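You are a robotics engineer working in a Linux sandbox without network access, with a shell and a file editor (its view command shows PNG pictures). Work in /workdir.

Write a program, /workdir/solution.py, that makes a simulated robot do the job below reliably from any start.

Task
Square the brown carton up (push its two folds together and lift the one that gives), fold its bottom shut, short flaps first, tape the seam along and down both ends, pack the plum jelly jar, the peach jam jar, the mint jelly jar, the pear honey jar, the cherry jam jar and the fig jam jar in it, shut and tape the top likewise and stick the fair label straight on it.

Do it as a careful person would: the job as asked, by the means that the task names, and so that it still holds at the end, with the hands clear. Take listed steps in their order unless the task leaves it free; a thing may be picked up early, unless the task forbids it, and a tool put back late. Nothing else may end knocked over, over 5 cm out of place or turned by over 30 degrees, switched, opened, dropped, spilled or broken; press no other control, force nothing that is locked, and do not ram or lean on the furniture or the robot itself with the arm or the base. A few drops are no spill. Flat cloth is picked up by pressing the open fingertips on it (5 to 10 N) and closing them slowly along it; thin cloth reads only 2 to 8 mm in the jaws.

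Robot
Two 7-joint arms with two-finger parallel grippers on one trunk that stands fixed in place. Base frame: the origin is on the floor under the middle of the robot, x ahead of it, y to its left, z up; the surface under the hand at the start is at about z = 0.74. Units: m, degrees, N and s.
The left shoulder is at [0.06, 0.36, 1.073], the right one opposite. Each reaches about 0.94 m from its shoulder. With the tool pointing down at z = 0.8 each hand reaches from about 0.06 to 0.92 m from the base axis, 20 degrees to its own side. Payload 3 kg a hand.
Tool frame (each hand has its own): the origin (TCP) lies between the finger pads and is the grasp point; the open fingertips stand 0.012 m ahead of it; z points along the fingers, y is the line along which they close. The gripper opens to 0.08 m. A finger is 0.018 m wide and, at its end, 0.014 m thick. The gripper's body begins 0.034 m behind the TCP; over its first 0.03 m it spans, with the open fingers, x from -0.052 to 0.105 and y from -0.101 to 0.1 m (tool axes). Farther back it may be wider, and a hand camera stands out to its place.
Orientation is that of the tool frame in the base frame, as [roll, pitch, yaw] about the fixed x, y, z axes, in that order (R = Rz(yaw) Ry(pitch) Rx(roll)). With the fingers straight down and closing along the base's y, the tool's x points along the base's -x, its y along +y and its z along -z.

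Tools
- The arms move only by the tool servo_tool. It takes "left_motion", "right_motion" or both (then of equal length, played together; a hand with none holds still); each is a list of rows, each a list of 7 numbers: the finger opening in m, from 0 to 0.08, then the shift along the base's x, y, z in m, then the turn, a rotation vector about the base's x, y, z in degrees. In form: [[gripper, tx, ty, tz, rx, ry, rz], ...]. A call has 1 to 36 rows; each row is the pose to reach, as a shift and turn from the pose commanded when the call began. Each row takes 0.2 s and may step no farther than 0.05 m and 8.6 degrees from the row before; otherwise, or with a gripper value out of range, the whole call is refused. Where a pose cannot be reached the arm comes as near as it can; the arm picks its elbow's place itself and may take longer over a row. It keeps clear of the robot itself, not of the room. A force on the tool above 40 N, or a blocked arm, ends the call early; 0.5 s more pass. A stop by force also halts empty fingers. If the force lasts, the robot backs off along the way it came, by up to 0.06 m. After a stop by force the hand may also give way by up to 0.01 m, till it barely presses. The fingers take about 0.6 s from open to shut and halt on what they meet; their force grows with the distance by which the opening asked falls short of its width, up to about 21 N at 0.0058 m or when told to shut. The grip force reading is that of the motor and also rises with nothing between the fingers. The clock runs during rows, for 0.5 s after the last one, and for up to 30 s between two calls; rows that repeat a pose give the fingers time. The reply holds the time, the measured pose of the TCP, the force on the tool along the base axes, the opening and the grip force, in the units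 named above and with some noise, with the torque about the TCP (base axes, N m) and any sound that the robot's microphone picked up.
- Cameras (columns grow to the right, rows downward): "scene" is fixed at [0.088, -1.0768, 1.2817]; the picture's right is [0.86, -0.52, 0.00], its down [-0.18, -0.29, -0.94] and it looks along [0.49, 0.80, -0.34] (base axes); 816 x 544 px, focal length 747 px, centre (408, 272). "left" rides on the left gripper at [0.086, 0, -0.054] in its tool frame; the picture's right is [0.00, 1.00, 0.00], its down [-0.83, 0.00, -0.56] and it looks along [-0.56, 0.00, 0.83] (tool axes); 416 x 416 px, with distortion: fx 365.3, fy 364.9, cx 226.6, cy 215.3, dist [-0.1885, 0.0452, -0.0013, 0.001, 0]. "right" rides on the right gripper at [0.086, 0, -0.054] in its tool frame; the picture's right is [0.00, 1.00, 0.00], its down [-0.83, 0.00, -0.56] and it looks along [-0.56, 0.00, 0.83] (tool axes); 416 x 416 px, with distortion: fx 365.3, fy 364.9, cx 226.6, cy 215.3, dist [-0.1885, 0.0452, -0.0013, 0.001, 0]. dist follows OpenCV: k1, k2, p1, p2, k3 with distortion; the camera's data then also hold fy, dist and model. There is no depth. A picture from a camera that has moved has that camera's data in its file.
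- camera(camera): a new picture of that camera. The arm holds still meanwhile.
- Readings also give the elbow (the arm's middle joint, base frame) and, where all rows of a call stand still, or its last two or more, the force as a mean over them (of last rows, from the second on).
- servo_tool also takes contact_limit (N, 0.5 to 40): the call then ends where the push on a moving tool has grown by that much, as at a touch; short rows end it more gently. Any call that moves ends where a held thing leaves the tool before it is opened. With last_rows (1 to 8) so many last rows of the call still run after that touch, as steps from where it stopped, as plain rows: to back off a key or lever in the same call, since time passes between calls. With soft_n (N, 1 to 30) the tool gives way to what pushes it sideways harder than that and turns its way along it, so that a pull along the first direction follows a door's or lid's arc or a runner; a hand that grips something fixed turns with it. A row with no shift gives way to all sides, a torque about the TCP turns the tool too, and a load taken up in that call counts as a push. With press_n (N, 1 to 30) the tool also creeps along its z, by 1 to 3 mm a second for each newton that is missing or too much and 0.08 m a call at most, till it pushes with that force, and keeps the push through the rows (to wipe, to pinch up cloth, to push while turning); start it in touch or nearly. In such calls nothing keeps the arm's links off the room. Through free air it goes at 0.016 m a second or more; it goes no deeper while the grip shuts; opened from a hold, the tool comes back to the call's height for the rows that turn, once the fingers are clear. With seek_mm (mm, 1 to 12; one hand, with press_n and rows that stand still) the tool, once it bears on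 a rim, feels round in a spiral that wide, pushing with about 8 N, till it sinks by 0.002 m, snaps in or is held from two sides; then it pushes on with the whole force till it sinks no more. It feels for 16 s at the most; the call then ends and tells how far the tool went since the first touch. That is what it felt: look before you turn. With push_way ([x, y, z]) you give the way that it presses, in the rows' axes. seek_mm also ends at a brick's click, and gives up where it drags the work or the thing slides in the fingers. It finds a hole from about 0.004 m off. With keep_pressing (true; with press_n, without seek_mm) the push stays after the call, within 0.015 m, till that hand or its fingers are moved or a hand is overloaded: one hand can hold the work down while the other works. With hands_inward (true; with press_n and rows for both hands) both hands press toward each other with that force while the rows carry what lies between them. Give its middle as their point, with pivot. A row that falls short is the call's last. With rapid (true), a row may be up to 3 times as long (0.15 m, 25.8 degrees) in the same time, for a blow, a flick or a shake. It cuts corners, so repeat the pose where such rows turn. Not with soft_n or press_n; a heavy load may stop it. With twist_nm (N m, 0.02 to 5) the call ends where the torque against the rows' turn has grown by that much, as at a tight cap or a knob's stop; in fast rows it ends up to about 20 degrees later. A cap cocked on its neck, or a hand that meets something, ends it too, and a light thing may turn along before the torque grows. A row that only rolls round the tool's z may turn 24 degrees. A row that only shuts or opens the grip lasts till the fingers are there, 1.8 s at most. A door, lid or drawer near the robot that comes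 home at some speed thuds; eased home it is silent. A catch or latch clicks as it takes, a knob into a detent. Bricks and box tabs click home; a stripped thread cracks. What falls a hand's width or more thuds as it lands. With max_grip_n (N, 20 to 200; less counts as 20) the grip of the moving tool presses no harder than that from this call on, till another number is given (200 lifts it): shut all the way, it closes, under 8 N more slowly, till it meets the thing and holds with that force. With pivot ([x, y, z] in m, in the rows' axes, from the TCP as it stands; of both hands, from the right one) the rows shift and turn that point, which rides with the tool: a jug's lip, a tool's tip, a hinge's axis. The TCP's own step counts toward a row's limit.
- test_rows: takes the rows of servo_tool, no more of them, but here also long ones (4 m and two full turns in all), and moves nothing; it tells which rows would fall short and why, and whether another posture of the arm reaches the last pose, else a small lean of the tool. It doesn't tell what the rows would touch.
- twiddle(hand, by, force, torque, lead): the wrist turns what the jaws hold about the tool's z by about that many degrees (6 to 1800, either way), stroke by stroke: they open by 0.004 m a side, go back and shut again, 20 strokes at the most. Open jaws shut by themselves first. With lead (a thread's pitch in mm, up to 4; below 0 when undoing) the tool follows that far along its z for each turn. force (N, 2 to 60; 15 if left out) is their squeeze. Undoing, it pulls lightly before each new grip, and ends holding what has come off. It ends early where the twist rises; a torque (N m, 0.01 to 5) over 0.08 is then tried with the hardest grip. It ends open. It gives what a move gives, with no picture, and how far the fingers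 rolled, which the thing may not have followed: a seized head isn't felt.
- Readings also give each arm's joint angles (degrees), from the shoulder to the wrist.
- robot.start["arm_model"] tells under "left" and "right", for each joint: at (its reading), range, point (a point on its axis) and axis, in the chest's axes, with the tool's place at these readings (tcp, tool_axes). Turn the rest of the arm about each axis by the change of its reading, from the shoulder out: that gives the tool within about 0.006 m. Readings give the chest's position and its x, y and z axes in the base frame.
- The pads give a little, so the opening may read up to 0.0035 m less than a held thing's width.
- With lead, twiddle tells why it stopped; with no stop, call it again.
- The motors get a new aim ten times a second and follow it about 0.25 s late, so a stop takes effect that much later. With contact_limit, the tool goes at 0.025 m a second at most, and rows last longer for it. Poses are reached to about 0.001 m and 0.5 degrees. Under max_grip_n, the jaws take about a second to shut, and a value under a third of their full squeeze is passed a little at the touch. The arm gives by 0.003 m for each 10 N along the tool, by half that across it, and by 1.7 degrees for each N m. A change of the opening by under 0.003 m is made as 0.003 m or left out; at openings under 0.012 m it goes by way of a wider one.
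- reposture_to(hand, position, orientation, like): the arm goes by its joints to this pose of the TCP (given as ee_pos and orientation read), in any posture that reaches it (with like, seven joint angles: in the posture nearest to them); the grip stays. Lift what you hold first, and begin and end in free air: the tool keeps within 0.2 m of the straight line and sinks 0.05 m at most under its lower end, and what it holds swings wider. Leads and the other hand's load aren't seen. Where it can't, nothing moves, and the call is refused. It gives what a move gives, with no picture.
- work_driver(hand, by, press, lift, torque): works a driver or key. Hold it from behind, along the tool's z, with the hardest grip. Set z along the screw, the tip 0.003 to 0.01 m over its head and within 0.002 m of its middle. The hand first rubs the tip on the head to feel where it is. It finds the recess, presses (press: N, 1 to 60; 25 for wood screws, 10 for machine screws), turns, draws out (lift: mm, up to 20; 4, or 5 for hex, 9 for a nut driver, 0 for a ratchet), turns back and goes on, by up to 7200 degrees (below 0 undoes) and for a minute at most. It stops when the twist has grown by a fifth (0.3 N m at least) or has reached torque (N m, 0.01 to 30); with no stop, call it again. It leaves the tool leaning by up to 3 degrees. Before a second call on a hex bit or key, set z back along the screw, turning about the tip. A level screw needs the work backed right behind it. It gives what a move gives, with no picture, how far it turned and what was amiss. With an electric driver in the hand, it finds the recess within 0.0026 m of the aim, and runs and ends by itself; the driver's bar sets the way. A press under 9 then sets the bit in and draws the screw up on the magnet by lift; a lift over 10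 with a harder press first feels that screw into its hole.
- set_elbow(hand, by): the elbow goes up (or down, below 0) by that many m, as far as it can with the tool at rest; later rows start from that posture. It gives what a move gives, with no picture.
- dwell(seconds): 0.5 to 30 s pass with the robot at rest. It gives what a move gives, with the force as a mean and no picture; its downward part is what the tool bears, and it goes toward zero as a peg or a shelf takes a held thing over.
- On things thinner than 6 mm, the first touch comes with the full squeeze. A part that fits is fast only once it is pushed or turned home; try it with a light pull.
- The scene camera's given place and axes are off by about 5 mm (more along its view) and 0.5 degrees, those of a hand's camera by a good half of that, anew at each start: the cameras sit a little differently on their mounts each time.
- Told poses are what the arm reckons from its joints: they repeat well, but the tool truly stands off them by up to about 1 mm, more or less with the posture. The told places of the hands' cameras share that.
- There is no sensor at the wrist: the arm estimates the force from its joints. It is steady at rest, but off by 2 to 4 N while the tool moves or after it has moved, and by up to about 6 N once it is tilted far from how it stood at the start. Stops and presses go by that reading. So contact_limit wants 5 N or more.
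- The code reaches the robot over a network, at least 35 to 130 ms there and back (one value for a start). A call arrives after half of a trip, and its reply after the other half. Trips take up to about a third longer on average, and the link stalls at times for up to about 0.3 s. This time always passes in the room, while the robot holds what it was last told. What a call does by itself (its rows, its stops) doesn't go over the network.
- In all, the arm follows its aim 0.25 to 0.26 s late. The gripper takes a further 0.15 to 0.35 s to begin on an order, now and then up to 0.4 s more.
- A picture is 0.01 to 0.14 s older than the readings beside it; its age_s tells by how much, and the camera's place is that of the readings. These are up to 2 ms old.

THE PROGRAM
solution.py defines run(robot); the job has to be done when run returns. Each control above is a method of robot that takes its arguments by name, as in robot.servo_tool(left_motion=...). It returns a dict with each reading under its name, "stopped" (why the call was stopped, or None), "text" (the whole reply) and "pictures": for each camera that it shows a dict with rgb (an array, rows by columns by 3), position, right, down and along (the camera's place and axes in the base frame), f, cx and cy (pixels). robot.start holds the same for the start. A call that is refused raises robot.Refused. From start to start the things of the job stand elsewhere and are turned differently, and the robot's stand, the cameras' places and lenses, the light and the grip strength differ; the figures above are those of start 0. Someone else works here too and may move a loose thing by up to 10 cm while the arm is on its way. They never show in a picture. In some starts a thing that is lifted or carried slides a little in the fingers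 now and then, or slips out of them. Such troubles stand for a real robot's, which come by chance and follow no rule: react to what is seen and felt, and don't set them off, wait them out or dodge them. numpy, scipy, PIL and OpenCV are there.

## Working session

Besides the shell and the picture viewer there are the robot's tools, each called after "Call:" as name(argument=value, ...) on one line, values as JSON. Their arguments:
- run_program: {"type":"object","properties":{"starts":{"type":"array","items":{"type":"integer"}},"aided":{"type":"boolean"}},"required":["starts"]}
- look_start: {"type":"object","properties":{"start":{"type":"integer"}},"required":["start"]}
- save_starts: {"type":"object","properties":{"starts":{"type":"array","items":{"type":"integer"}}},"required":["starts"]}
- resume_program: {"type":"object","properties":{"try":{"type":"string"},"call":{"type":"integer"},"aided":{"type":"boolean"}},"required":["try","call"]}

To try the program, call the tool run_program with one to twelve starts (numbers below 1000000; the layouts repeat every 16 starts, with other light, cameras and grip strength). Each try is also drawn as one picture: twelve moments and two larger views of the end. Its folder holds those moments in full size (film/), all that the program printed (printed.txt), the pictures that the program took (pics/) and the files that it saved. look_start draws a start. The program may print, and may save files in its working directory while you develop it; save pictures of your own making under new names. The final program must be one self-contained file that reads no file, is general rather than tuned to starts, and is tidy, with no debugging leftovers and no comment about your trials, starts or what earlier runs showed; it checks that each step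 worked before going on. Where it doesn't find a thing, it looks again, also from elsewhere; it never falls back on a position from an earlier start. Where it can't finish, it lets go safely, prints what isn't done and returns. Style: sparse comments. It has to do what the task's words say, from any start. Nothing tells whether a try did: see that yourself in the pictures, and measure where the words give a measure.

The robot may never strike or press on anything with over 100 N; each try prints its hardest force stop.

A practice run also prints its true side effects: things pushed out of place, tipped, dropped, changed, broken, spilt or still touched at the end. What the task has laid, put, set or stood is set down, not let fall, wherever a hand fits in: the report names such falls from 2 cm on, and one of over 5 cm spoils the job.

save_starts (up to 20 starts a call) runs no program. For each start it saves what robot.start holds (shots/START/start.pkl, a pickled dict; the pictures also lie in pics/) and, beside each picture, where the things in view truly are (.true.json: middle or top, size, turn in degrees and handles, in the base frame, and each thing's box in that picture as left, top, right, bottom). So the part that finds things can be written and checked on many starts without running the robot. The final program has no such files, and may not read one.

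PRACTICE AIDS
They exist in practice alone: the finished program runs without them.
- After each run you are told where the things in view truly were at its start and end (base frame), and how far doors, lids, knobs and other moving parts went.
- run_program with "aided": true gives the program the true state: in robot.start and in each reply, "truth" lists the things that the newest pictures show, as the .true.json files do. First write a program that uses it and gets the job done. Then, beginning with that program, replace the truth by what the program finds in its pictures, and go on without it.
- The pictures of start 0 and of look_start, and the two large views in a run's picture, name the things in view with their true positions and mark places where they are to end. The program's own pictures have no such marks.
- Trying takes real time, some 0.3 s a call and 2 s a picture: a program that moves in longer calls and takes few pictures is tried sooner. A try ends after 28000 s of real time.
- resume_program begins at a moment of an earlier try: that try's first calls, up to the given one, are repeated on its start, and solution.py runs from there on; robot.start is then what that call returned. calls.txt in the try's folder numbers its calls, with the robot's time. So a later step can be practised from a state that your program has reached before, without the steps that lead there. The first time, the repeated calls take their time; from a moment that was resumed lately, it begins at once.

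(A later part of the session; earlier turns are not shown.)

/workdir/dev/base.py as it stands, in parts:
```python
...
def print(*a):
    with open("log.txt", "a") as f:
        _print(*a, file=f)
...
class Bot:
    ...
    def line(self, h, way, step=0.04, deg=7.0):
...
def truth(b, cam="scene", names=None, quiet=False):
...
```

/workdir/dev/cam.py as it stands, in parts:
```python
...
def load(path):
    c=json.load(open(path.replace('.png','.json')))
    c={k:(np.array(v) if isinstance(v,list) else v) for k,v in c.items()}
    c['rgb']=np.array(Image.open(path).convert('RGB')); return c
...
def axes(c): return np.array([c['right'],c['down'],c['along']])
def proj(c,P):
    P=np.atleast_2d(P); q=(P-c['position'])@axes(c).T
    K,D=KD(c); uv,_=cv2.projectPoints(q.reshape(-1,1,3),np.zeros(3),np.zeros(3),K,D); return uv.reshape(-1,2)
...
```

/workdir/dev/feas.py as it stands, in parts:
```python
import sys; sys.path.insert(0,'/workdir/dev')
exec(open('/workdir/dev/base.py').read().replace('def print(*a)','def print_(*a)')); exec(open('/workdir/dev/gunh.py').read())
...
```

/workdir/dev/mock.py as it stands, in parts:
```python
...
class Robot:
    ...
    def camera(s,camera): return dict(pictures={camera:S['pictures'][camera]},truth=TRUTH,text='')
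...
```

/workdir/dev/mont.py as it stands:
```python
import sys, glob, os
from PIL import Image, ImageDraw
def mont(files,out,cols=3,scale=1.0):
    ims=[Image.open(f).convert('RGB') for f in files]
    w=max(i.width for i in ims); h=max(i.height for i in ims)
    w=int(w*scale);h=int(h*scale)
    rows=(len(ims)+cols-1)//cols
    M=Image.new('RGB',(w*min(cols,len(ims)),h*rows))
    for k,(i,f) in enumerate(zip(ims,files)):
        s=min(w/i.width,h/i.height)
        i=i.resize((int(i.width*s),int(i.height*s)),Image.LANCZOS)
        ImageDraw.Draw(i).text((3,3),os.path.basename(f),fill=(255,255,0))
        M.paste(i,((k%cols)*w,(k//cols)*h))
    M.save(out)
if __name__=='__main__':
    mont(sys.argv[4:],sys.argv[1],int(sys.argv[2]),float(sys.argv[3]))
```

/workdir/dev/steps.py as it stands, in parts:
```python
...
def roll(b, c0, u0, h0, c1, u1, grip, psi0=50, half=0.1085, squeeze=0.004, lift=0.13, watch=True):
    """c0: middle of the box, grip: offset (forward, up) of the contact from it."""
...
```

View /workdir/v/a.png

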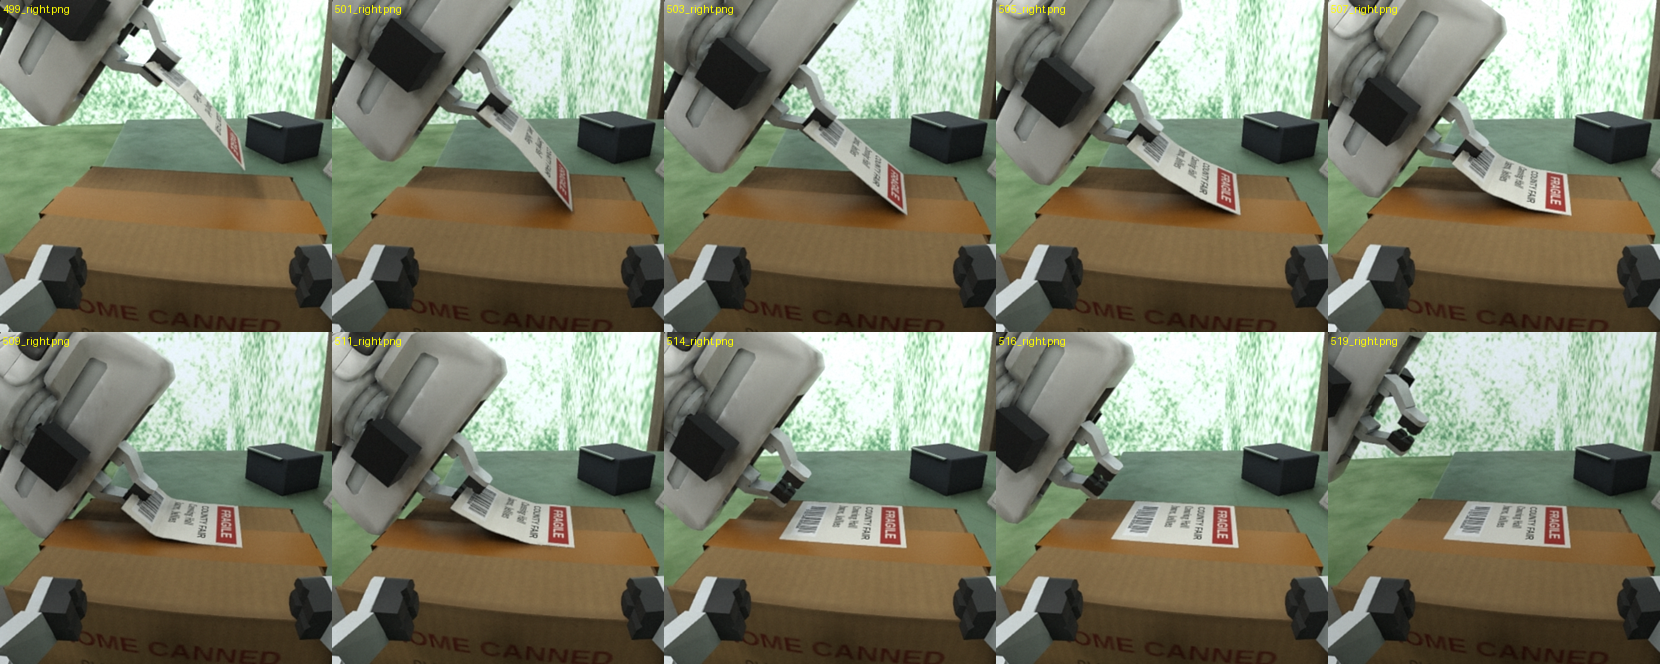

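```bash
cd /workdir
cat > /tmp/o.py <<'E'
import sys; sys.path.insert(0,'/workdir/dev')
from cam import *
import glob
X,Y,Z=np.eye(3)
rows=[]
for s in range(10):
    fs=sorted(glob.glob(f'/workdir/runs/014_start{s}/pics/00[2-6]*.png'))
    res=0.003
    us=np.arange(-0.75,0.95,res); vs=np.arange(0.45,1.1,res)[::-1]
    U,V=np.meshgrid(us,vs); P=np.stack([V,-U,np.full_like(U,0.74)],-1).reshape(-1,3)
    best=np.full(len(P),9e9); out=np.zeros((len(P),3),np.uint8)
    for f in fs:
        c=load(f); q=(P-c['position'])@axes(c).T; r=np.hypot(q[:,0],q[:,1])/q[:,2]
        uv=proj(c,P); ok=(r<0.9)&(q[:,2]>0)&(uv>0).all(1)&(uv<415).all(1)&~((uv[:,1]>300)&((uv[:,0]<140)|(uv[:,0]>330)))
        m=ok&(r<best); best[m]=r[m]; out[m]=c['rgb'][uv[m,1].round().astype(int),uv[m,0].round().astype(int)]
    im=out.reshape(*U.shape,3).copy()
    for x in (0.55,0.9): y=int((1.1-x)/res); cv2.line(im,(0,y),(im.shape[1],y),(255,0,255),1)
    for y in (0.6,-0.8): x=int((-y+0.75)/res); cv2.line(im,(x,0),(x,im.shape[0]),(255,0,255),1)
    cv2.putText(im,str(s),(5,20),0,0.7,(255,255,0),2); rows.append(im)
rows+= [rows[0]*0]*2
Image.fromarray(np.vstack([np.hstack(rows[i:i+3]) for i in range(0,12,3)])).save('/workdir/v/a.png')
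E
python /tmp/o.py; cat runs/014_start3/pics/002_left.json; echo; cat runs/014_start5/pics/002_left.json
```

```text
{"position": [0.5134, 0.1698, 1.2154], "right": [0.0011, 1.0, 0.0004], "down": [0.8268, -0.0011, 0.5624], "along": [0.5624, -0.0003, -0.8268], "f": 365.3, "cx": 226.6, "cy": 215.3, "fy": 364.9, "dist": [-0.1885, 0.0452, -0.0013, 0.001, 0], "model": "radial", "age_s": 0.128}
{"position": [0.514, 0.1705, 1.2153], "right": [0.0003, 1.0, -0.0015], "down": [0.8265, 0.0006, 0.5629], "along": [0.5629, -0.0014, -0.8265], "f": 365.3, "cx": 226.6, "cy": 215.3, "fy": 364.9, "dist": [-0.1885, 0.0452, -0.0013, 0.001, 0], "model": "radial", "age_s": 0.115}
```

View /workdir/v/a.png

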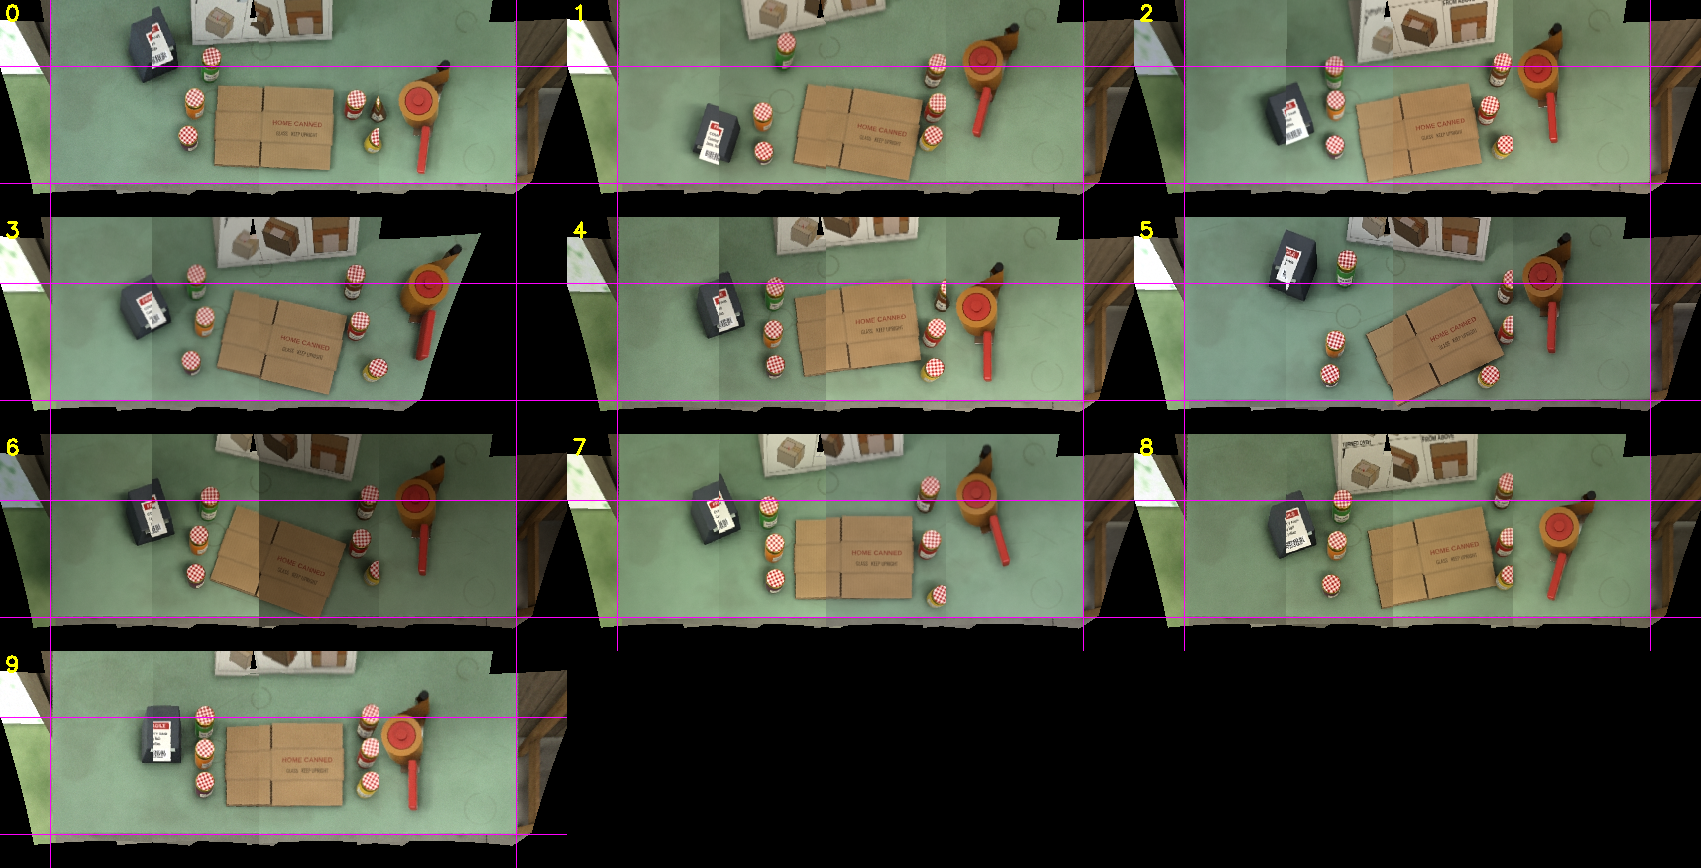

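```bash
cd /workdir && cat > /tmp/c.py <<'E'
import sys; sys.path.insert(0,'/workdir/dev')
from cam import *
import glob
np.set_printoptions(precision=2,suppress=True,linewidth=200)
for s in range(10):
    T=json.load(open(f'/workdir/runs/014_start{s}/truth.json'))
    for f in ('002_left','003_right'):
        c=load(f'/workdir/runs/014_start{s}/pics/{f}.png'); im=c['rgb'].astype(float)
        g=(im[...,1]>1.08*im[...,0])&(im[...,1]>im[...,2]); tab=np.median(im[g],0)
        def col(P): 
            uv=proj(c,P).round().astype(int); uv=uv[((uv>0)&(uv<416)).all(1)]; return im[uv[:,1],uv[:,0]]/tab
        cc=np.array(T['brown carton']['centre'])+[0.03,0.05 if 'left' in f else -0.15,0.008]
        card=np.median(col(cc+np.random.randn(100,3)*[0.01,0.01,0]),0)
        out=[]
        for k in (('plum jelly jar','peach jam jar','mint jelly jar') if 'left' in f else ('pear honey jar','cherry jam jar','fig jam jar')):
            j=np.array(T[k]['centre']); j[2]=0.805
            L=col(j+np.random.uniform(-0.015,0.015,(300,3))*[1,1,0])
            if k[:2] in('pe',) and len(L): o=np.argsort(L[:,1]); out+=['red',L[o[:30]].mean(0),'wh',L[o[-30:]].mean(0)]
        print(s,f[4],tab,(tab/tab[1]),'card',card,*out)
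E
python /tmp/c.py; python dev/mont.py v/a.png 4 1.0 runs/014_start6/pics/00[2-6]*.png runs/014_start5/pics/00[2-6]*.png
```

```text
0 l [118. 145. 121.] [0.81 1.   0.83] card [1.34 0.89 0.74] red [1.45 0.58 0.66] wh [2.16 1.64 1.89]
0 r [113. 139. 113.] [0.81 1.   0.81] card [1.41 0.96 0.82] red [1.49 0.43 0.51] wh [2.26 1.7  2.  ]
1 l [115. 134. 106.] [0.86 1.   0.79] card [1.43 0.96 0.81] red [1.6  0.64 0.74] wh [2.22 1.66 1.96]
1 r [117. 138. 108.] [0.85 1.   0.78] card [1.38 0.93 0.8 ] red [1.48 0.51 0.56] wh [2.18 1.64 1.96]
2 l [110. 132. 108.] [0.83 1.   0.82] card [1.55 1.06 0.92] red [1.7  0.77 0.9 ] wh [2.3  1.63 1.93]
2 r [131. 149. 116.] [0.88 1.   0.78] card [1.29 0.87 0.73] red [1.37 0.32 0.36] wh [1.95 1.63 1.96]
3 l [105. 127. 105.] [0.83 1.   0.83] card [1.35 0.91 0.78] red [1.61 0.78 0.9 ] wh [2.19 1.56 1.82]
3 r [105. 127. 105.] [0.83 1.   0.83] card [1.34 0.9  0.77] red [1.43 0.31 0.37] wh [2.3  1.71 2.03]
4 l [105. 124.  98.] [0.85 1.   0.79] card [1.4  0.94 0.81] red [1.49 0.49 0.55] wh [2.31 1.7  2.03]
4 r [136. 157. 125.] [0.87 1.   0.8 ] card [1.27 0.85 0.73] red [1.4  0.35 0.41] wh [1.88 1.59 1.92]
5 l [118. 144. 124.] [0.82 1.   0.86] card [1.25 0.84 0.7 ] red [1.34 0.29 0.34] wh [2.16 1.68 1.95]
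5 r [104. 120.  99.] [0.87 1.   0.82] card [1.38 0.93 0.78] red [1.43 0.25 0.31] wh [2.33 1.77 2.09]
6 l [100. 120.  92.] [0.83 1.   0.77] card [1.5  0.99 0.84] red [1.49 0.44 0.5 ] wh [2.4  1.72 2.09]
6 r [68. 79. 59.] [0.86 1.   0.75] card [1.35 0.89 0.73] red [1.52 0.36 0.41] wh [2.39 1.74 2.16]
7 l [126. 152. 117.] [0.83 1.   0.77] card [1.39 0.94 0.81] red [1.51 0.59 0.65] wh [2.02 1.64 1.96]
7 r [115. 138. 114.] [0.83 1.   0.83] card [1.4  0.94 0.81] red [1.51 0.45 0.54] wh [2.21 1.62 1.92]
8 l [114. 135. 103.] [0.84 1.   0.76] card [1.36 0.91 0.76] red [1.45 0.49 0.54] wh [2.24 1.71 2.06]
8 r [110. 130.  98.] [0.85 1.   0.75] card [1.46 0.98 0.84] red [1.45 0.41 0.45] wh [2.23 1.64 1.98]
9 l [132. 155. 127.] [0.85 1.   0.82] card [1.28 0.88 0.74] red [1.43 0.62 0.71] wh [1.93 1.59 1.88]
9 r [130. 155. 127.] [0.84 1.   0.82] card [1.38 0.94 0.8 ] red [1.5  0.56 0.65] wh [1.96 1.53 1.81]
```

View /workdir/v/a.png

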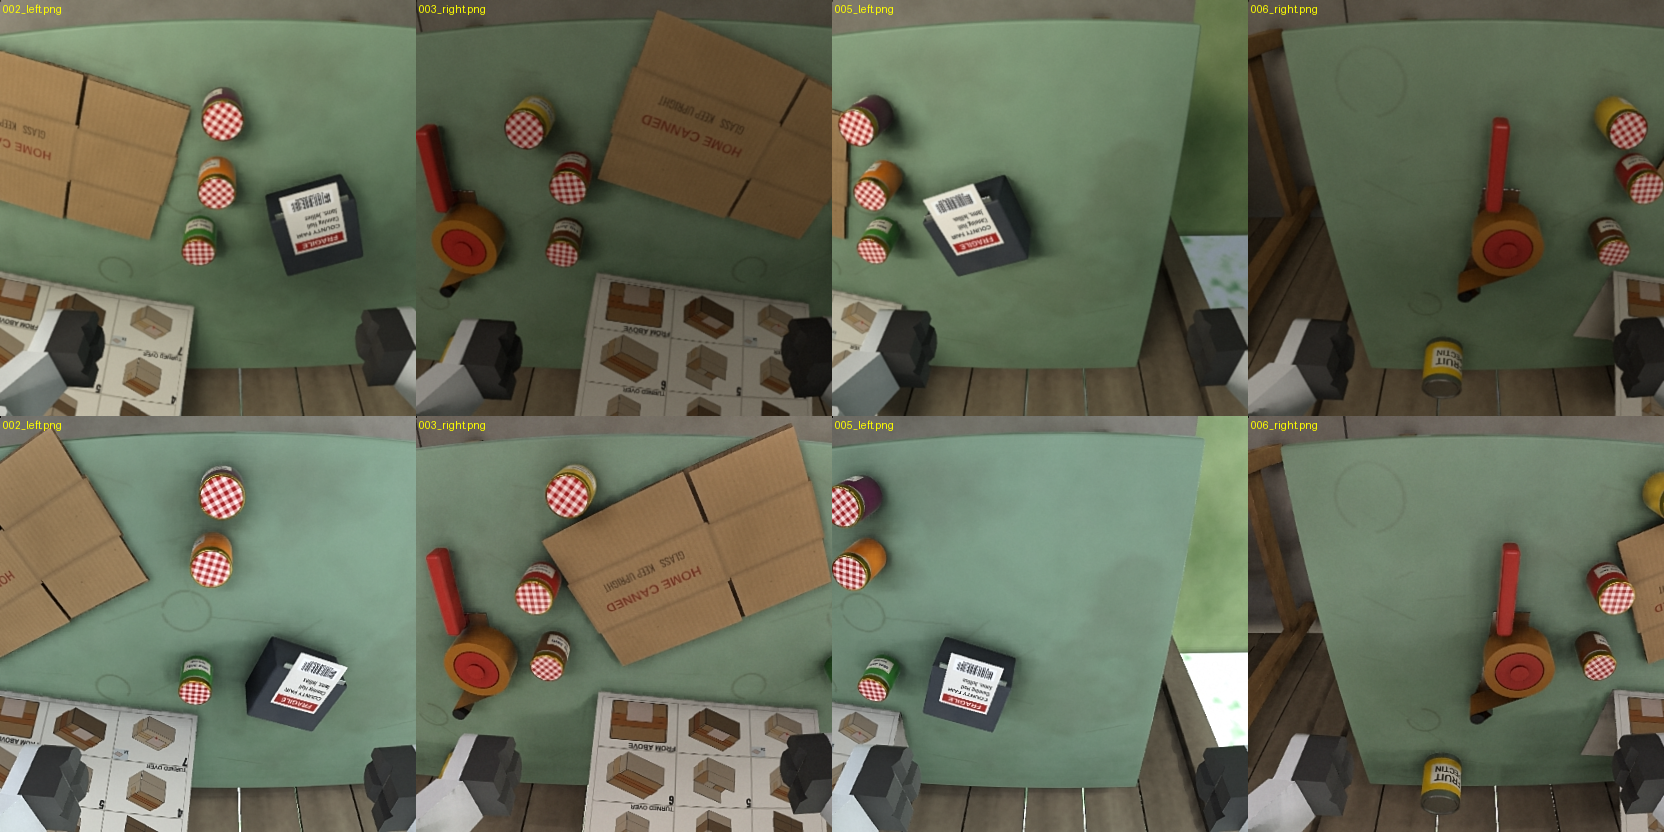

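```bash
mkdir -p /workdir/src && cd /workdir && cat > src/a_geo.py <<'E'
"""Erects, packs, tapes and labels the carton."""
import math
from itertools import permutations, product

import cv2
import numpy as np
from scipy.optimize import least_squares
from scipy.spatial.transform import Rotation

X, Y, Z = np.eye(3)
HANDS = ("left", "right")
SIDE = {"left": 1, "right": -1}
TABLE = 0.74
BOARD = 0.0035
LONG, SHORT, HIGH, FLAP = 0.21, 0.145, 0.091, 0.074
HALF_L, HALF_N = LONG / 2 + BOARD, SHORT / 2 + BOARD
LID = TABLE + 0.065
LABEL_Z = TABLE + 0.075


class Failed(Exception):
    pass


def vec(*a):
    return np.array(a, float)


def unit(v):
    return np.asarray(v, float) / np.linalg.norm(v)


def sind(a):
    return math.sin(math.radians(a))


def cosd(a):
    return math.cos(math.radians(a))


def turn(axis, deg):
    return Rotation.from_rotvec(unit(axis) * math.radians(deg)).as_matrix()


def heading(deg):
    return vec(cosd(deg), sind(deg), 0)


def angle_between(A, B):
    return math.degrees(Rotation.from_matrix(A @ B.T).magnitude())


def apart(p, q):
    return math.hypot(p[0] - q[0], p[1] - q[1])


def tool(z, x):
    """Tool axes with the fingers along z and the camera on the side of x."""
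    z = unit(z)
    x = unit(x - z * (z @ x))
    return np.column_stack([x, np.cross(z, x), z])


DOWN = tool(-Z, -X)
E
cat > src/b_see.py <<'E'


# ---------------------------------------------------------------- seeing

TABLE_COLOUR = vec(0.84, 1.0, 0.80)


class View:
    """A picture, in colours relative to the table's, and its camera."""

    def __init__(self, picture, gain=None, mount=np.zeros(6)):
        rgb = np.asarray(picture["rgb"], np.float32)
        if gain is None:
            green = (rgb[..., 1] > 1.08 * rgb[..., 0]) & (rgb[..., 1] > rgb[..., 2])
            gain = TABLE_COLOUR / np.median(rgb[green] if green.any() else rgb[0], 0)
        self.gain, self.rgb = gain, rgb * np.float32(gain)
        self.focal = vec(picture["f"], picture.get("fy", picture["f"]))
        self.centre = vec(picture["cx"], picture["cy"])
        self.dist = picture.get("dist", np.zeros(5))
        axes = np.array([picture["right"], picture["down"], picture["along"]], float)
        self.told = np.array(picture["position"], float), Rotation.from_matrix(axes).as_matrix()
        self.remount(mount)

    def remount(self, mount):
        self.eye = self.told[0] + mount[:3] @ self.told[1]
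        self.axes = Rotation.from_rotvec(mount[3:]).as_matrix() @ self.told[1]

    def project(self, points):
        q = (points - self.eye) @ self.axes.T
        xy = q[..., :2] / np.maximum(q[..., 2:], 0.01)
        x, y = xy[..., :1], xy[..., 1:]
        r2 = np.minimum(x * x + y * y, 1.5)
        k1, k2, p1, p2, k3 = self.dist
        skew = np.concatenate([2 * p1 * x * y + p2 * (r2 + 2 * x * x), p1 * (r2 + 2 * y * y) + 2 * p2 * x * y], -1)
        return (xy * (1 + r2 * (k1 + r2 * (k2 + r2 * k3))) + skew) * self.focal + self.centre

    def shows(self, uv, margin=0):
        return ((uv >= margin) & (uv <= vec(*self.rgb.shape[1::-1]) - 1 - margin)).all(-1)

    def sample(self, uv):
        return cv2.remap(self.rgb, uv.astype(np.float32), None, cv2.INTER_LINEAR)

    def plan(self, corner, size, step):
        """The level plane through corner, from above: rows run along x, columns along y."""
        x, y = np.meshgrid(np.arange(0, size[0], step), np.arange(0, size[1], step), indexing="ij")
        return self.sample(self.project(corner + np.stack([x, y, 0 * x], -1)))


def disc(radius):
    k = np.arange(-math.ceil(radius), math.ceil(radius) + 1)
    return (np.hypot(*np.meshgrid(k, k)) <= radius).astype(np.uint8)


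def warmth(rgb):
    """Above zero on card, tape and the gun, below zero on the table."""
    return rgb[..., 0] - 1.03 * rgb[..., 1]


def is_table(rgb):
    r, g, b = np.moveaxis(rgb, -1, 0)
    return (r < 0.94 * g) & (r > 0.7 * g) & (b < 0.95 * g) & (g > 0.25)


def gingham(rgb):
    r, g, b = np.moveaxis(rgb, -1, 0)
    return (r > 0.8) & (r > g) & (np.abs(g - 1.06 * b) < 0.11 * r)


def lid_centre(view, guess):
    step, half = 0.0004, 0.04
    corner = vec(guess[0] - half, guess[1] - half, LID)
    mask = gingham(view.plan(corner, (2 * half, 2 * half), step)).astype(np.float32)
    inner, outer = disc(0.024 / step), disc(0.027 / step)
    pad = (len(outer) - len(inner)) // 2
    score = cv2.matchTemplate(mask, (2.0 * np.pad(inner, pad) - outer).astype(np.float32), cv2.TM_CCORR)
    if score.max() < 0.6 * inner.sum():
        return None
    at = np.argwhere(score >= 0.99 * score.max()).mean(0) + len(outer) // 2
    centre = corner + step * vec(*at, 0)
    rim = centre + 0.027 * np.array([X, -X, Y, -Y])
    return centre if view.shows(view.project(rim)).all() else None


def find_lids(view):
    """Middles of the chequered lids of all upright jars in the view."""
    step, corner = 0.002, vec(0.5, -0.84, LID)
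    blurred = cv2.GaussianBlur(view.plan(corner, (0.56, 1.48), step), (0, 0), 2)
    pink = gingham(blurred) & (blurred[..., 0] > 1.22 * blurred[..., 1]) & (blurred[..., 1] > 0.6)
    cores = cv2.erode(pink.astype(np.uint8), disc(7), borderValue=0)
    middles = cv2.connectedComponentsWithStats(cores)[3][1:]
    lids = [lid_centre(view, corner + step * vec(row, column, 0)) for column, row in middles]
    return [lid for lid in lids if lid is not None]
E
cat > dev/T.py <<'E'
import sys, json, glob, time
from PIL import Image
import numpy as np
np.set_printoptions(precision=4,suppress=True,linewidth=200)
for f in sorted(glob.glob('/workdir/src/[a-z]_*.py')): exec(compile(open(f).read(),f,'exec'))
def pic(path):
    c=json.load(open(path.replace('.png','.json'))); c['rgb']=np.array(Image.open(path).convert('RGB')); return c
def u8(rgb,k=140): return np.clip(rgb*k,0,255).astype(np.uint8)
def sheet(ims,cols,out='/workdir/v/a.png'):
    h=max(i.shape[0] for i in ims); w=max(i.shape[1] for i in ims)
    ims=[np.pad(i,((0,h-i.shape[0]),(0,w-i.shape[1]),(0,0))) for i in ims]; ims+=[ims[0]*0]*(-len(ims)%cols)
    Image.fromarray(np.vstack([np.hstack(ims[i:i+cols]) for i in range(0,len(ims),cols)])).save(out)
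E
cat > /tmp/t.py <<'E'
exec(open('/workdir/dev/T.py').read())
ims=[]
for s in range(10):
    T=json.load(open(f'/workdir/runs/014_start{s}/truth.json')); J=np.array([t['centre'] for k,t in T.items() if 'jar' in k])
    for f in sorted(glob.glob(f'/workdir/runs/014_start{s}/pics/00[0-6]*[th].png')):
        v=View(pic(f)); t=time.time(); L=find_lids(v); t=time.time()-t
        vis=sum(v.shows(v.project(vec(j[0],j[1],LID)),25) for j in J)
        e=[min(((l-j)[:2]*1000 for j in J),key=np.linalg.norm).round(1).tolist() for l in L]
        if '000' not in f or len(L)!=vis: print(s,f[-13:-4],vis,len(L),e)
        if L and '003' in f:
            p=v.plan(L[0]-vec(0.04,0.04,0),(0.08,0.08),0.0004); a=u8(p); cv2.circle(a,(100,100),60,(0,255,255),1); ims+=[a,u8(gingham(p)[...,None]*np.ones(3))]
print(t); sheet(ims,8)
E
python /tmp/t.py
```

```text
0 /002_left 3 3 [[-2.9, -0.3], [-1.9, -0.3], [-0.9, -0.7]]
0 003_right 3 3 [[-1.1, 2.4], [-2.1, 2.3], [-1.4, 1.7]]
0 /005_left 3 3 [[-2.7, -2.5], [-1.6, -2.5], [-0.7, -2.7]]
0 006_right 2 2 [[-0.9, -0.5], [-2.1, -0.3]]
1 /002_left 3 3 [[-0.9, -0.8], [-0.8, -1.7], [0.8, -3.2]]
1 003_right 3 3 [[3.4, -2.4], [3.8, -2.1], [4.7, -2.5]]
1 /005_left 2 2 [[-2.5, -3.5], [-1.2, -4.7]]
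1 006_right 2 2 [[4.9, -2.2], [5.5, -2.2]]
2 /002_left 3 3 [[-2.5, -1.7], [-2.6, -0.8], [-1.8, -0.7]]
2 003_right 3 3 [[2.8, 2.9], [1.0, 4.1], [1.2, 5.0]]
2 /005_left 2 2 [[-0.6, -1.7], [0.3, -1.9]]
2 006_right 1 1 [[-1.2, 2.4]]
3 /002_left 3 3 [[-1.1, -2.9], [-1.2, -2.5], [-0.0, -2.3]]
3 003_right 3 3 [[-1.4, 0.4], [-2.2, -0.1], [-2.2, -0.1]]
3 /006_left 3 3 [[-0.0, -3.5], [0.2, -3.4], [1.4, -3.1]]
4 /002_left 3 3 [[-5.0, 1.9], [-6.1, 0.9], [-5.6, 1.2]]
4 003_right 3 3 [[-2.3, -2.0], [-1.6, -1.8], [-1.2, -2.9]]
4 /005_left 1 1 [[-5.4, 1.3]]
4 006_right 2 2 [[0.4, 2.4], [1.5, 0.7]]
5 /002_left 3 3 [[0.5, -1.2], [2.4, -1.1], [8.1, -1.2]]
5 003_right 3 3 [[2.1, 1.2], [2.0, 1.9], [3.5, 1.7]]
5 /005_left 1 1 [[9.1, -7.4]]
5 006_right 2 2 [[1.9, 2.1], [3.1, 2.3]]
6 /002_left 3 3 [[1.6, 0.3], [0.2, 0.4], [0.8, 1.0]]
6 003_right 3 3 [[2.1, 1.0], [2.5, 1.4], [2.6, 2.5]]
6 /005_left 2 3 [[2.8, 1.9], [1.7, 2.0], [2.0, 2.0]]
6 006_right 2 2 [[0.2, 1.3], [0.6, 2.8]]
7 /002_left 3 3 [[-3.1, -0.0], [-3.3, 0.0], [-4.3, -0.4]]
7 003_right 3 3 [[-2.1, -0.5], [-1.2, -0.8], [0.4, -1.9]]
7 /005_left 1 2 [[-4.0, 0.7], [-4.7, 0.7]]
7 006_right 1 2 [[0.4, 2.5], [2.5, 2.4]]
8 /000_left 2 3 [[-0.5, -3.4], [1.1, -5.5], [1.1, -7.0]]
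8 /002_left 3 3 [[-0.1, -2.1], [0.3, -4.1], [2.4, -6.3]]
8 003_right 3 3 [[-0.2, -2.6], [-1.1, -2.1], [-1.9, -2.4]]
8 /005_left 2 2 [[-2.7, -4.1], [-1.3, -6.3]]
8 006_right 3 3 [[0.1, -6.7], [-0.7, -5.8], [-1.8, -6.1]]
9 /002_left 3 3 [[1.8, -2.3], [1.7, -2.4], [2.3, -2.4]]
9 003_right 3 3 [[3.2, -1.4], [4.6, -1.2], [6.6, -1.3]]
9 /005_left 2 2 [[1.6, -1.9], [2.0, -2.5]]
9 006_right 2 3 [[2.5, 2.6], [3.8, 2.7], [5.4, 2.7]]
0.03337264060974121
```

View /workdir/v/a.png

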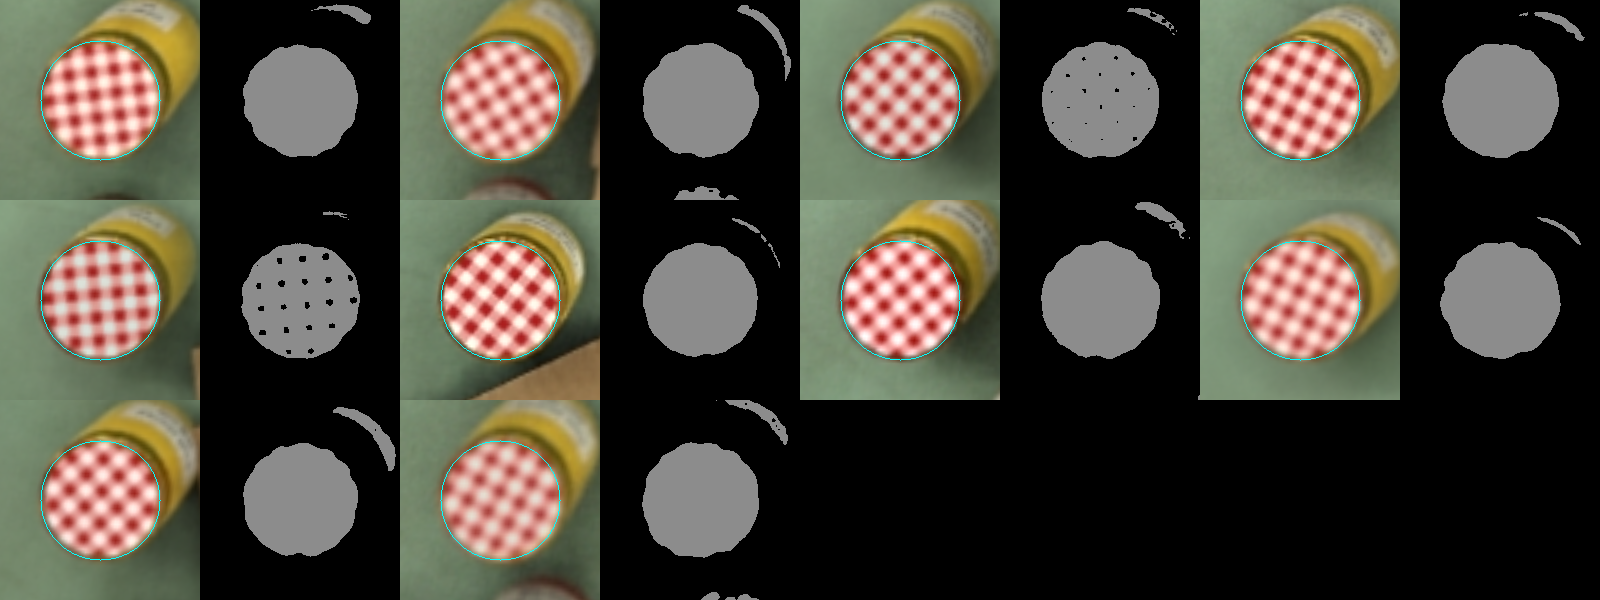

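```bash
cd /workdir && sed -i 's/return (r > 0.8) & (r > g) & /return (r > 0.8) \& (r > 0.95 * g) \& /; s/disc(0.024 \/ step), disc(0.027 \/ step)/disc(0.023 \/ step), disc(0.026 \/ step)/' src/b_see.py && cat > src/c_fit.py <<'E'


def block(corner, a, b, c):
    return corner + np.array(list(product((0, 1), repeat=3))) @ np.array([a, b, c])


def drum(foot, radius, height):
    ring = radius * np.array([heading(a) for a in range(0, 360, 12)])
    return foot + np.vstack([ring, ring + height * Z])


def outline(view, solids):
    """Points on the silhouette of convex solids, as weights of their corners, with pixel and outward normal."""
    corners = np.vstack(solids)
    pixels = view.project(corners).astype(np.float32)
    mask = np.zeros(view.rgb.shape[:2], np.uint8)
    rims, normals, first = [], [], 0
    for solid in solids:
        hull = first + cv2.convexHull(pixels[first:first + len(solid)], returnPoints=False).ravel()
        first += len(solid)
        ring = []
        for i, j in zip(hull, np.roll(hull, -1)):
            count = max(1, round(np.linalg.norm(corners[i] - corners[j]) / 0.005))
            weights = np.zeros((count + 1, len(corners)))
            weights[:, j] = np.linspace(0, 1, count + 1)
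            weights[:, i] += 1 - weights[:, j]
            uv = view.project(weights @ corners)
            ring.append(uv)
            along = np.diff(uv, axis=0)
            rims.append((weights[1:] + weights[:-1]) / 2)
            normals.append(along[:, ::-1] * (1, -1) / (np.linalg.norm(along, axis=1)[:, None] + 1e-9))
        cv2.fillPoly(mask, [np.round(np.clip(np.vstack(ring), -2000, 2000) * 16).astype(np.int32)], 1, shift=4)
    rims, normals = np.vstack(rims), np.vstack(normals)
    uv = view.project(rims @ corners)
    free = view.shows(uv, 6)
    for out in (2, 5):
        free &= cv2.remap(mask, (uv + out * normals).astype(np.float32)[None], None, cv2.INTER_NEAREST)[0] == 0
    return rims[free], uv[free], normals[free]


def nearest_edges(view, uv, normals, reach, feature):
    """Pixels along each normal to the nearest place where the feature drops below zero; NaN where it doesn't."""
    offsets = np.arange(-reach - 4, reach + 4.1, 0.5)
    at = uv[:, None] + offsets[:, None] * normals[:, None]
    value = np.where(view.shows(at), feature(view.sample(at)), np.nan)
    drop = value[:, :-4] - value[:, 4:]
    peak = (drop[:, 6:-6] >= drop[:, 5:-7]) & (drop[:, 6:-6] > drop[:, 7:-5]) & (drop[:, 6:-6] > 0.04)
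    peak &= (value[:, 3:-13] > 0.02) & (value[:, 13:-3] < -0.03)
    rows = np.arange(len(uv))
    best = np.where(peak, np.abs(offsets[8:-8]) - 12 * np.minimum(drop[:, 6:-6], 0.3), np.inf).argmin(1)
    a, b, c = (drop[rows, best + k] for k in (5, 6, 7))
    return np.where(peak[rows, best], offsets[8:-8][best] + 0.25 * (a - c) / (a - 2 * b + c - 1e-9), np.nan)


def fit_outline(views, shape, guess, spread, feature=warmth):
    """Moves the numbers of a shape until its silhouette lies on the edges in the views.

    Returns them with the share of the silhouette that found an edge, and their uncertainty."""
    guess, spread = np.array(guess, float), np.array(spread, float)
    now = guess.copy()
    for reach in (28, 20, 14, 9, 6, 4, 3, 3):
        solids = shape(now)
        nudged = [np.vstack(shape(now + 0.01 * step)) for step in np.diag(spread)]
        slopes, gaps = [np.zeros((0, len(now)))], [[]]
        for view in views:
            rims, uv, normals = outline(view, solids)
            if len(uv):
                gaps.append(nearest_edges(view, uv, normals, reach, feature))
                slopes.append(np.array([((view.project(rims @ c) - uv) * normals).sum(1) / 0.01 for c in nudged]).T)
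        gaps, slopes = np.concatenate(gaps), np.vstack(slopes)
        found = np.isfinite(gaps)
        gap, slope, move = gaps[found], slopes[found], np.zeros(len(now))
        for scale in (reach, reach / 2, reach / 4, reach / 4):
            weight = 0.3 / (1 + ((gap - slope @ move) / scale) ** 2) ** 2
            normal = slope.T * weight @ slope + np.eye(len(now))
            move = np.linalg.solve(normal, slope.T * weight @ gap + (guess - now) / spread)
        now += move * spread
    share = (np.abs(gap - slope @ move) < 1.5).sum() / max(len(gaps), 30)
    return now, share, np.sqrt(np.diag(np.linalg.inv(normal))) * spread


def tube(centre, l, n, h, corner, upper, lower):
    """Walls and flaps of the carton; flap angles in the order +l, -l, +n, -n, with 0 in line with the wall."""
    e = l * cosd(corner) + n * sind(corner)
    across = l * sind(corner) - n * cosd(corner)
    solids = []
    for k, (middle, out, along, half) in enumerate((
            (l * LONG / 2, across, e * SHORT, HIGH / 2 - 0.004), (-l * LONG / 2, -across, e * SHORT, HIGH / 2 - 0.004),
            (e * SHORT / 2, n, l * LONG, HIGH / 2), (-e * SHORT / 2, -n, l * LONG, HIGH / 2))):
        solids.append(block(centre + middle - along / 2 - h * half, along, out * BOARD, 2 * half * h))
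        width = along - 0.004 * unit(along)
        for way, angle in ((h, upper[k]), (-h, lower[k])):
            face = out * cosd(angle) + way * sind(angle)
            hinge = centre + middle + out * BOARD / 2 + way * half
            reach = FLAP * (way * cosd(angle) - out * sind(angle))
            solids.append(block(hinge - width / 2 - face * BOARD / 2, width, face * BOARD, reach))
    return solids


def lying_shape(p):
    """p: middle of the wall on the table, yaw of the way from the left fold to the right one, corner angle."""
    l = heading(p[2])
    centre = vec(p[0], p[1], TABLE + BOARD) + SHORT / 2 * (l * cosd(p[3]) + Z * sind(p[3]))
    return tube(centre, l, Z, np.cross(l, Z), p[3], np.zeros(4), np.zeros(4))


def gun_shape(p):
    """p: the place on the handle 85 mm from its end, yaw towards the head."""
    o, x, y = vec(p[0], p[1], TABLE), heading(p[2]), heading(p[2] + 90)
    return [block(o - 0.085 * x - 0.011 * y + 0.012 * Z, 0.132 * x, 0.022 * y, 0.032 * Z),
            drum(o + 0.107 * x + 0.027 * y + 0.004 * Z, 0.054, 0.048)]


def label_shape(p, z=LABEL_Z):
    u, v = heading(p[2]), heading(p[2] + 90)
    return [block(vec(p[0], p[1], z) - 0.05 * u - 0.038 * v, 0.1 * u, 0.076 * v, 0.0002 * Z)]


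def whiteness(rgb):
    return rgb[..., 2] - 1.15
E
cat >> dev/T.py <<'E'
def overlay(v,solids,feature=warmth,k=2,reach=3):
    im=cv2.resize(u8(v.rgb),None,fx=k,fy=k,interpolation=cv2.INTER_CUBIC)
    r,uv,n=outline(v,solids)
    if len(uv):
        g=nearest_edges(v,uv,n,reach,feature)
        for p,gg in zip(uv,g): cv2.circle(im,tuple(np.round((p+0.5)*k-0.5).astype(int).tolist()),1,(255,0,255) if not np.isfinite(gg) else (0,255,255) if abs(gg)<0.8 else (255,255,0) if gg>0 else (0,0,255),-1)
    return im
E
cat > /tmp/t.py <<'E'
exec(open('/workdir/dev/T.py').read())
ims=[]
for s in range(10):
    T=json.load(open(f'/workdir/runs/014_start{s}/truth.json'))
    F=sorted(glob.glob(f'/workdir/runs/014_start{s}/pics/00[2-6]*[th].png')); V=[View(pic(f)) for f in F]
    c=T['brown carton']; p0=vec(*c['centre'][:2],c['yaw'],2); t=time.time()
    p,sh,sd=fit_outline(V[:2],lying_shape,p0+[0.01,-0.01,4,0],[0.02,0.02,8,0.01]); print(s,'flat',p-p0,round(sh,2),sd[:3],round(time.time()-t,2))
    if s in(2,): ims+=[overlay(v,lying_shape(p)) for v in V[:2]]
    g=T['red tape gun']; o=vec(*g['centre'])-turn(Z,g['yaw'])@vec(0.068,0.015,0); p0=vec(o[0],o[1],g['yaw'])
    p,sh,sd=fit_outline([V[1],V[-1]],gun_shape,p0+[0.01,-0.01,4],[0.02,0.02,8]); print('   gun',p-p0,round(sh,2),sd)
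    if s in(2,): ims+=[overlay(V[-1],gun_shape(p))]
    g=T['fair label']; p0=vec(*g['centre'][:2],g['yaw']+90)
    p,sh,sd=fit_outline([V[0],V[2]],label_shape,p0+[0.005,-0.005,4],[0.02,0.02,8],whiteness); print('   lab',p-p0,round(sh,2),sd)
    if s in(2,): ims+=[overlay(V[0],label_shape(p),whiteness)]
sheet(ims,2)
E
python /tmp/t.py
```

```text
0 flat [-0.0025  0.0004  0.6386 -0.0003] 0.85 [0.0003 0.0003 0.1551] 0.12
   gun [-0.003  -0.0012  0.2355] 0.63 [0.0006 0.0003 0.2286]
   lab [-0.0028 -0.0012 -0.2296] 0.72 [0.0006 0.0005 0.8968]
1 flat [ 0.0041 -0.0031 -0.0091 -0.0001] 0.71 [0.0003 0.0003 0.1285] 0.12
   gun [ 0.0014 -0.0043 -0.2681] 0.58 [0.0007 0.0004 0.2526]
   lab [-0.0006 -0.0006 -0.5188] 0.94 [0.0004 0.0004 0.5859]
2 flat [-0.0007 -0.0008  0.6906 -0.0002] 0.72 [0.0003 0.0004 0.1585] 0.12Traceback (most recent call last):
  File "/tmp/t.py", line 9, in <module>
    g=T['red tape gun']; o=vec(*g['centre'])-turn(Z,g['yaw'])@vec(0.068,0.015,0); p0=vec(o[0],o[1],g['yaw'])
      ~^^^^^^^^^^^^^^^^
KeyError: 'red tape gun'
```

View /workdir/v/a.png

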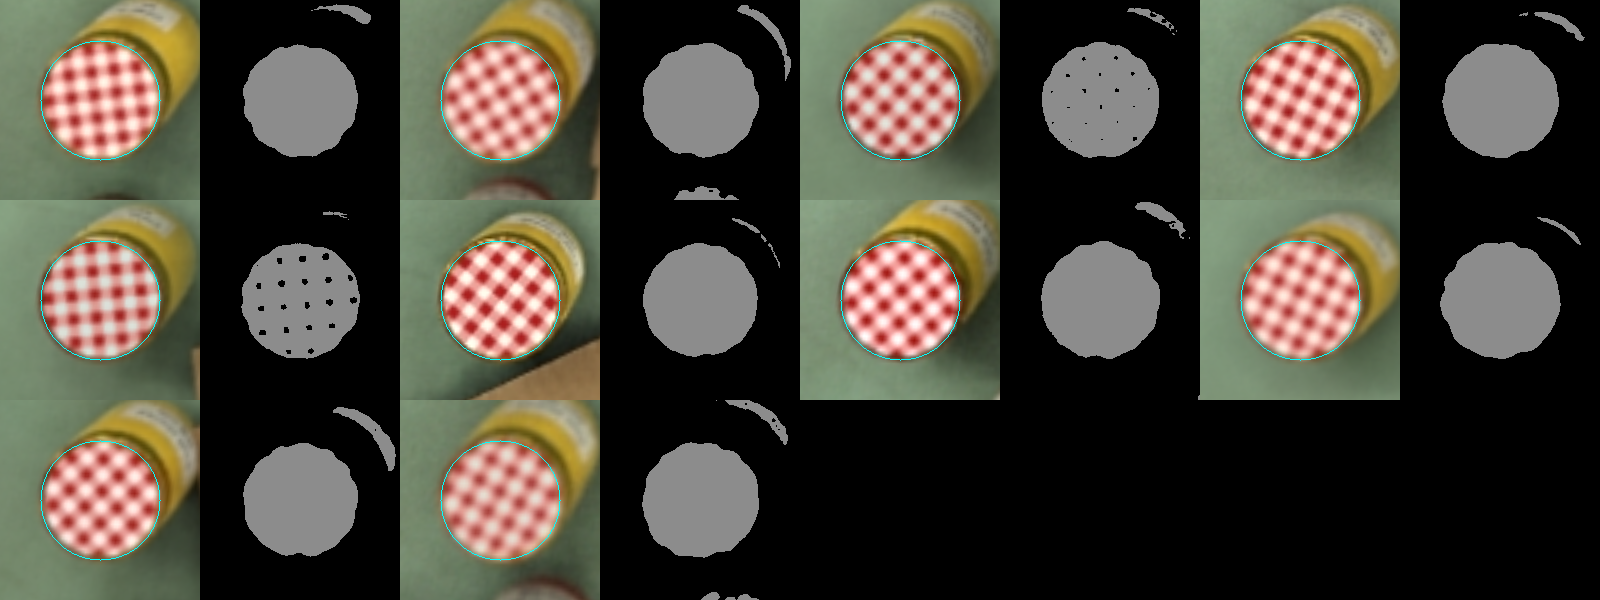

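```bash
cd /workdir && python - <<'E'
import json
for s in range(10):
    T=json.load(open(f'/workdir/runs/014_start{s}/truth.json')); print(s,[(k,t['centre'],t['yaw']) for k,t in T.items() if 'gun' in k])
E
sed -i "s/g=T\['red tape gun'\]/g=T.get('red tape gun',dict(centre=[0.8,-0.5,0],yaw=0))/; s/if s in(2,)/if s in(1,)/g" /tmp/t.py; python /tmp/t.py
```

```text
0 [('red tape gun', [0.729, -0.516, 0.769], -7.0)]
1 [('red tape gun', [0.831, -0.499, 0.769], -15.0)]
2 []
3 []
4 [('red tape gun', [0.758, -0.495, 0.769], 0.0)]
5 []
6 []
7 []
8 [('red tape gun', [0.749, -0.523, 0.769], -16.0)]
9 [('red tape gun', [0.768, -0.475, 0.769], 0.0)]
0 flat [-0.0025  0.0004  0.6386 -0.0003] 0.85 [0.0003 0.0003 0.1551] 0.12
   gun [-0.003  -0.0012  0.2355] 0.63 [0.0006 0.0003 0.2286]
   lab [-0.0028 -0.0012 -0.2296] 0.72 [0.0006 0.0005 0.8968]
1 flat [ 0.0041 -0.0031 -0.0091 -0.0001] 0.71 [0.0003 0.0003 0.1285] 0.12
   gun [ 0.0014 -0.0043 -0.2681] 0.58 [0.0007 0.0004 0.2526]
   lab [-0.0006 -0.0006 -0.5188] 0.94 [0.0004 0.0004 0.5859]
2 flat [-0.0007 -0.0008  0.6906 -0.0002] 0.72 [0.0003 0.0004 0.1585] 0.11
   gun [0.0178 0.0101 4.7594] 0.65 [0.0007 0.0003 0.2302]
   lab [-0.0025 -0.0016  0.0833] 1.0 [0.0004 0.0003 0.5636]
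3 flat [-0.0012 -0.0018 -0.4872 -0.0001] 0.81 [0.0003 0.0003 0.1569] 0.12
   gun [  0.0134   0.0074 -10.3702] 0.64 [0.0008 0.0006 0.3626]
   lab [-0.0012 -0.0029  0.3055] 0.89 [0.0005 0.0004 0.6728]
4 flat [-0.0014  0.0006  0.1233  0.0002] 0.59 [0.0005 0.0004 0.1595] 0.12
   gun [-0.0044 -0.0036  0.2185] 0.46 [0.0008 0.0004 0.2967]
   lab [-0.006   0.0006  0.3049] 0.89 [0.0004 0.0004 0.5874]
5 flat [ 0.002   0.0012 -0.1902 -0.0001] 0.73 [0.0003 0.0003 0.1291] 0.12
   gun [ 0.0363  0.0085 -1.6561] 0.64 [0.0007 0.0004 0.2716]
   lab [ 0.0032 -0.0007 -0.0999] 0.44 [0.0009 0.0007 1.3507]
6 flat [ 0.0007  0.0003 -0.0458  0.    ] 0.86 [0.0003 0.0003 0.1349] 0.11
   gun [ 0.0229 -0.0079 -3.1617] 0.61 [0.0008 0.0004 0.2849]
   lab [ 0.0009 -0.0002  0.824 ] 0.69 [0.0006 0.0004 0.7417]
7 flat [-0.0025 -0.0009  0.112   0.0002] 0.8 [0.0004 0.0003 0.1307] 0.12
   gun [ 0.0441 -0.0269 15.9457] 0.59 [0.0009 0.0005 0.3237]
   lab [-0.005  -0.0014 -0.1603] 0.81 [0.0005 0.0004 0.6843]
8 flat [-0.0024 -0.0043 -0.2476 -0.0001] 0.74 [0.0003 0.0003 0.1495] 0.12
   gun [-0.002  -0.006   0.4258] 0.61 [0.0007 0.0005 0.2806]
   lab [-0.0017 -0.0042 -0.607 ] 0.78 [0.0006 0.0004 0.725 ]
9 flat [ 0.0027 -0.001  -0.0133  0.    ] 0.93 [0.0003 0.0003 0.1357] 0.12
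   gun [ 0.0035 -0.0024  0.6332] 0.49 [0.0006 0.0004 0.3203]
   lab [ 0.0008 -0.0028 -0.0955] 0.86 [0.0005 0.0003 0.5987]
```

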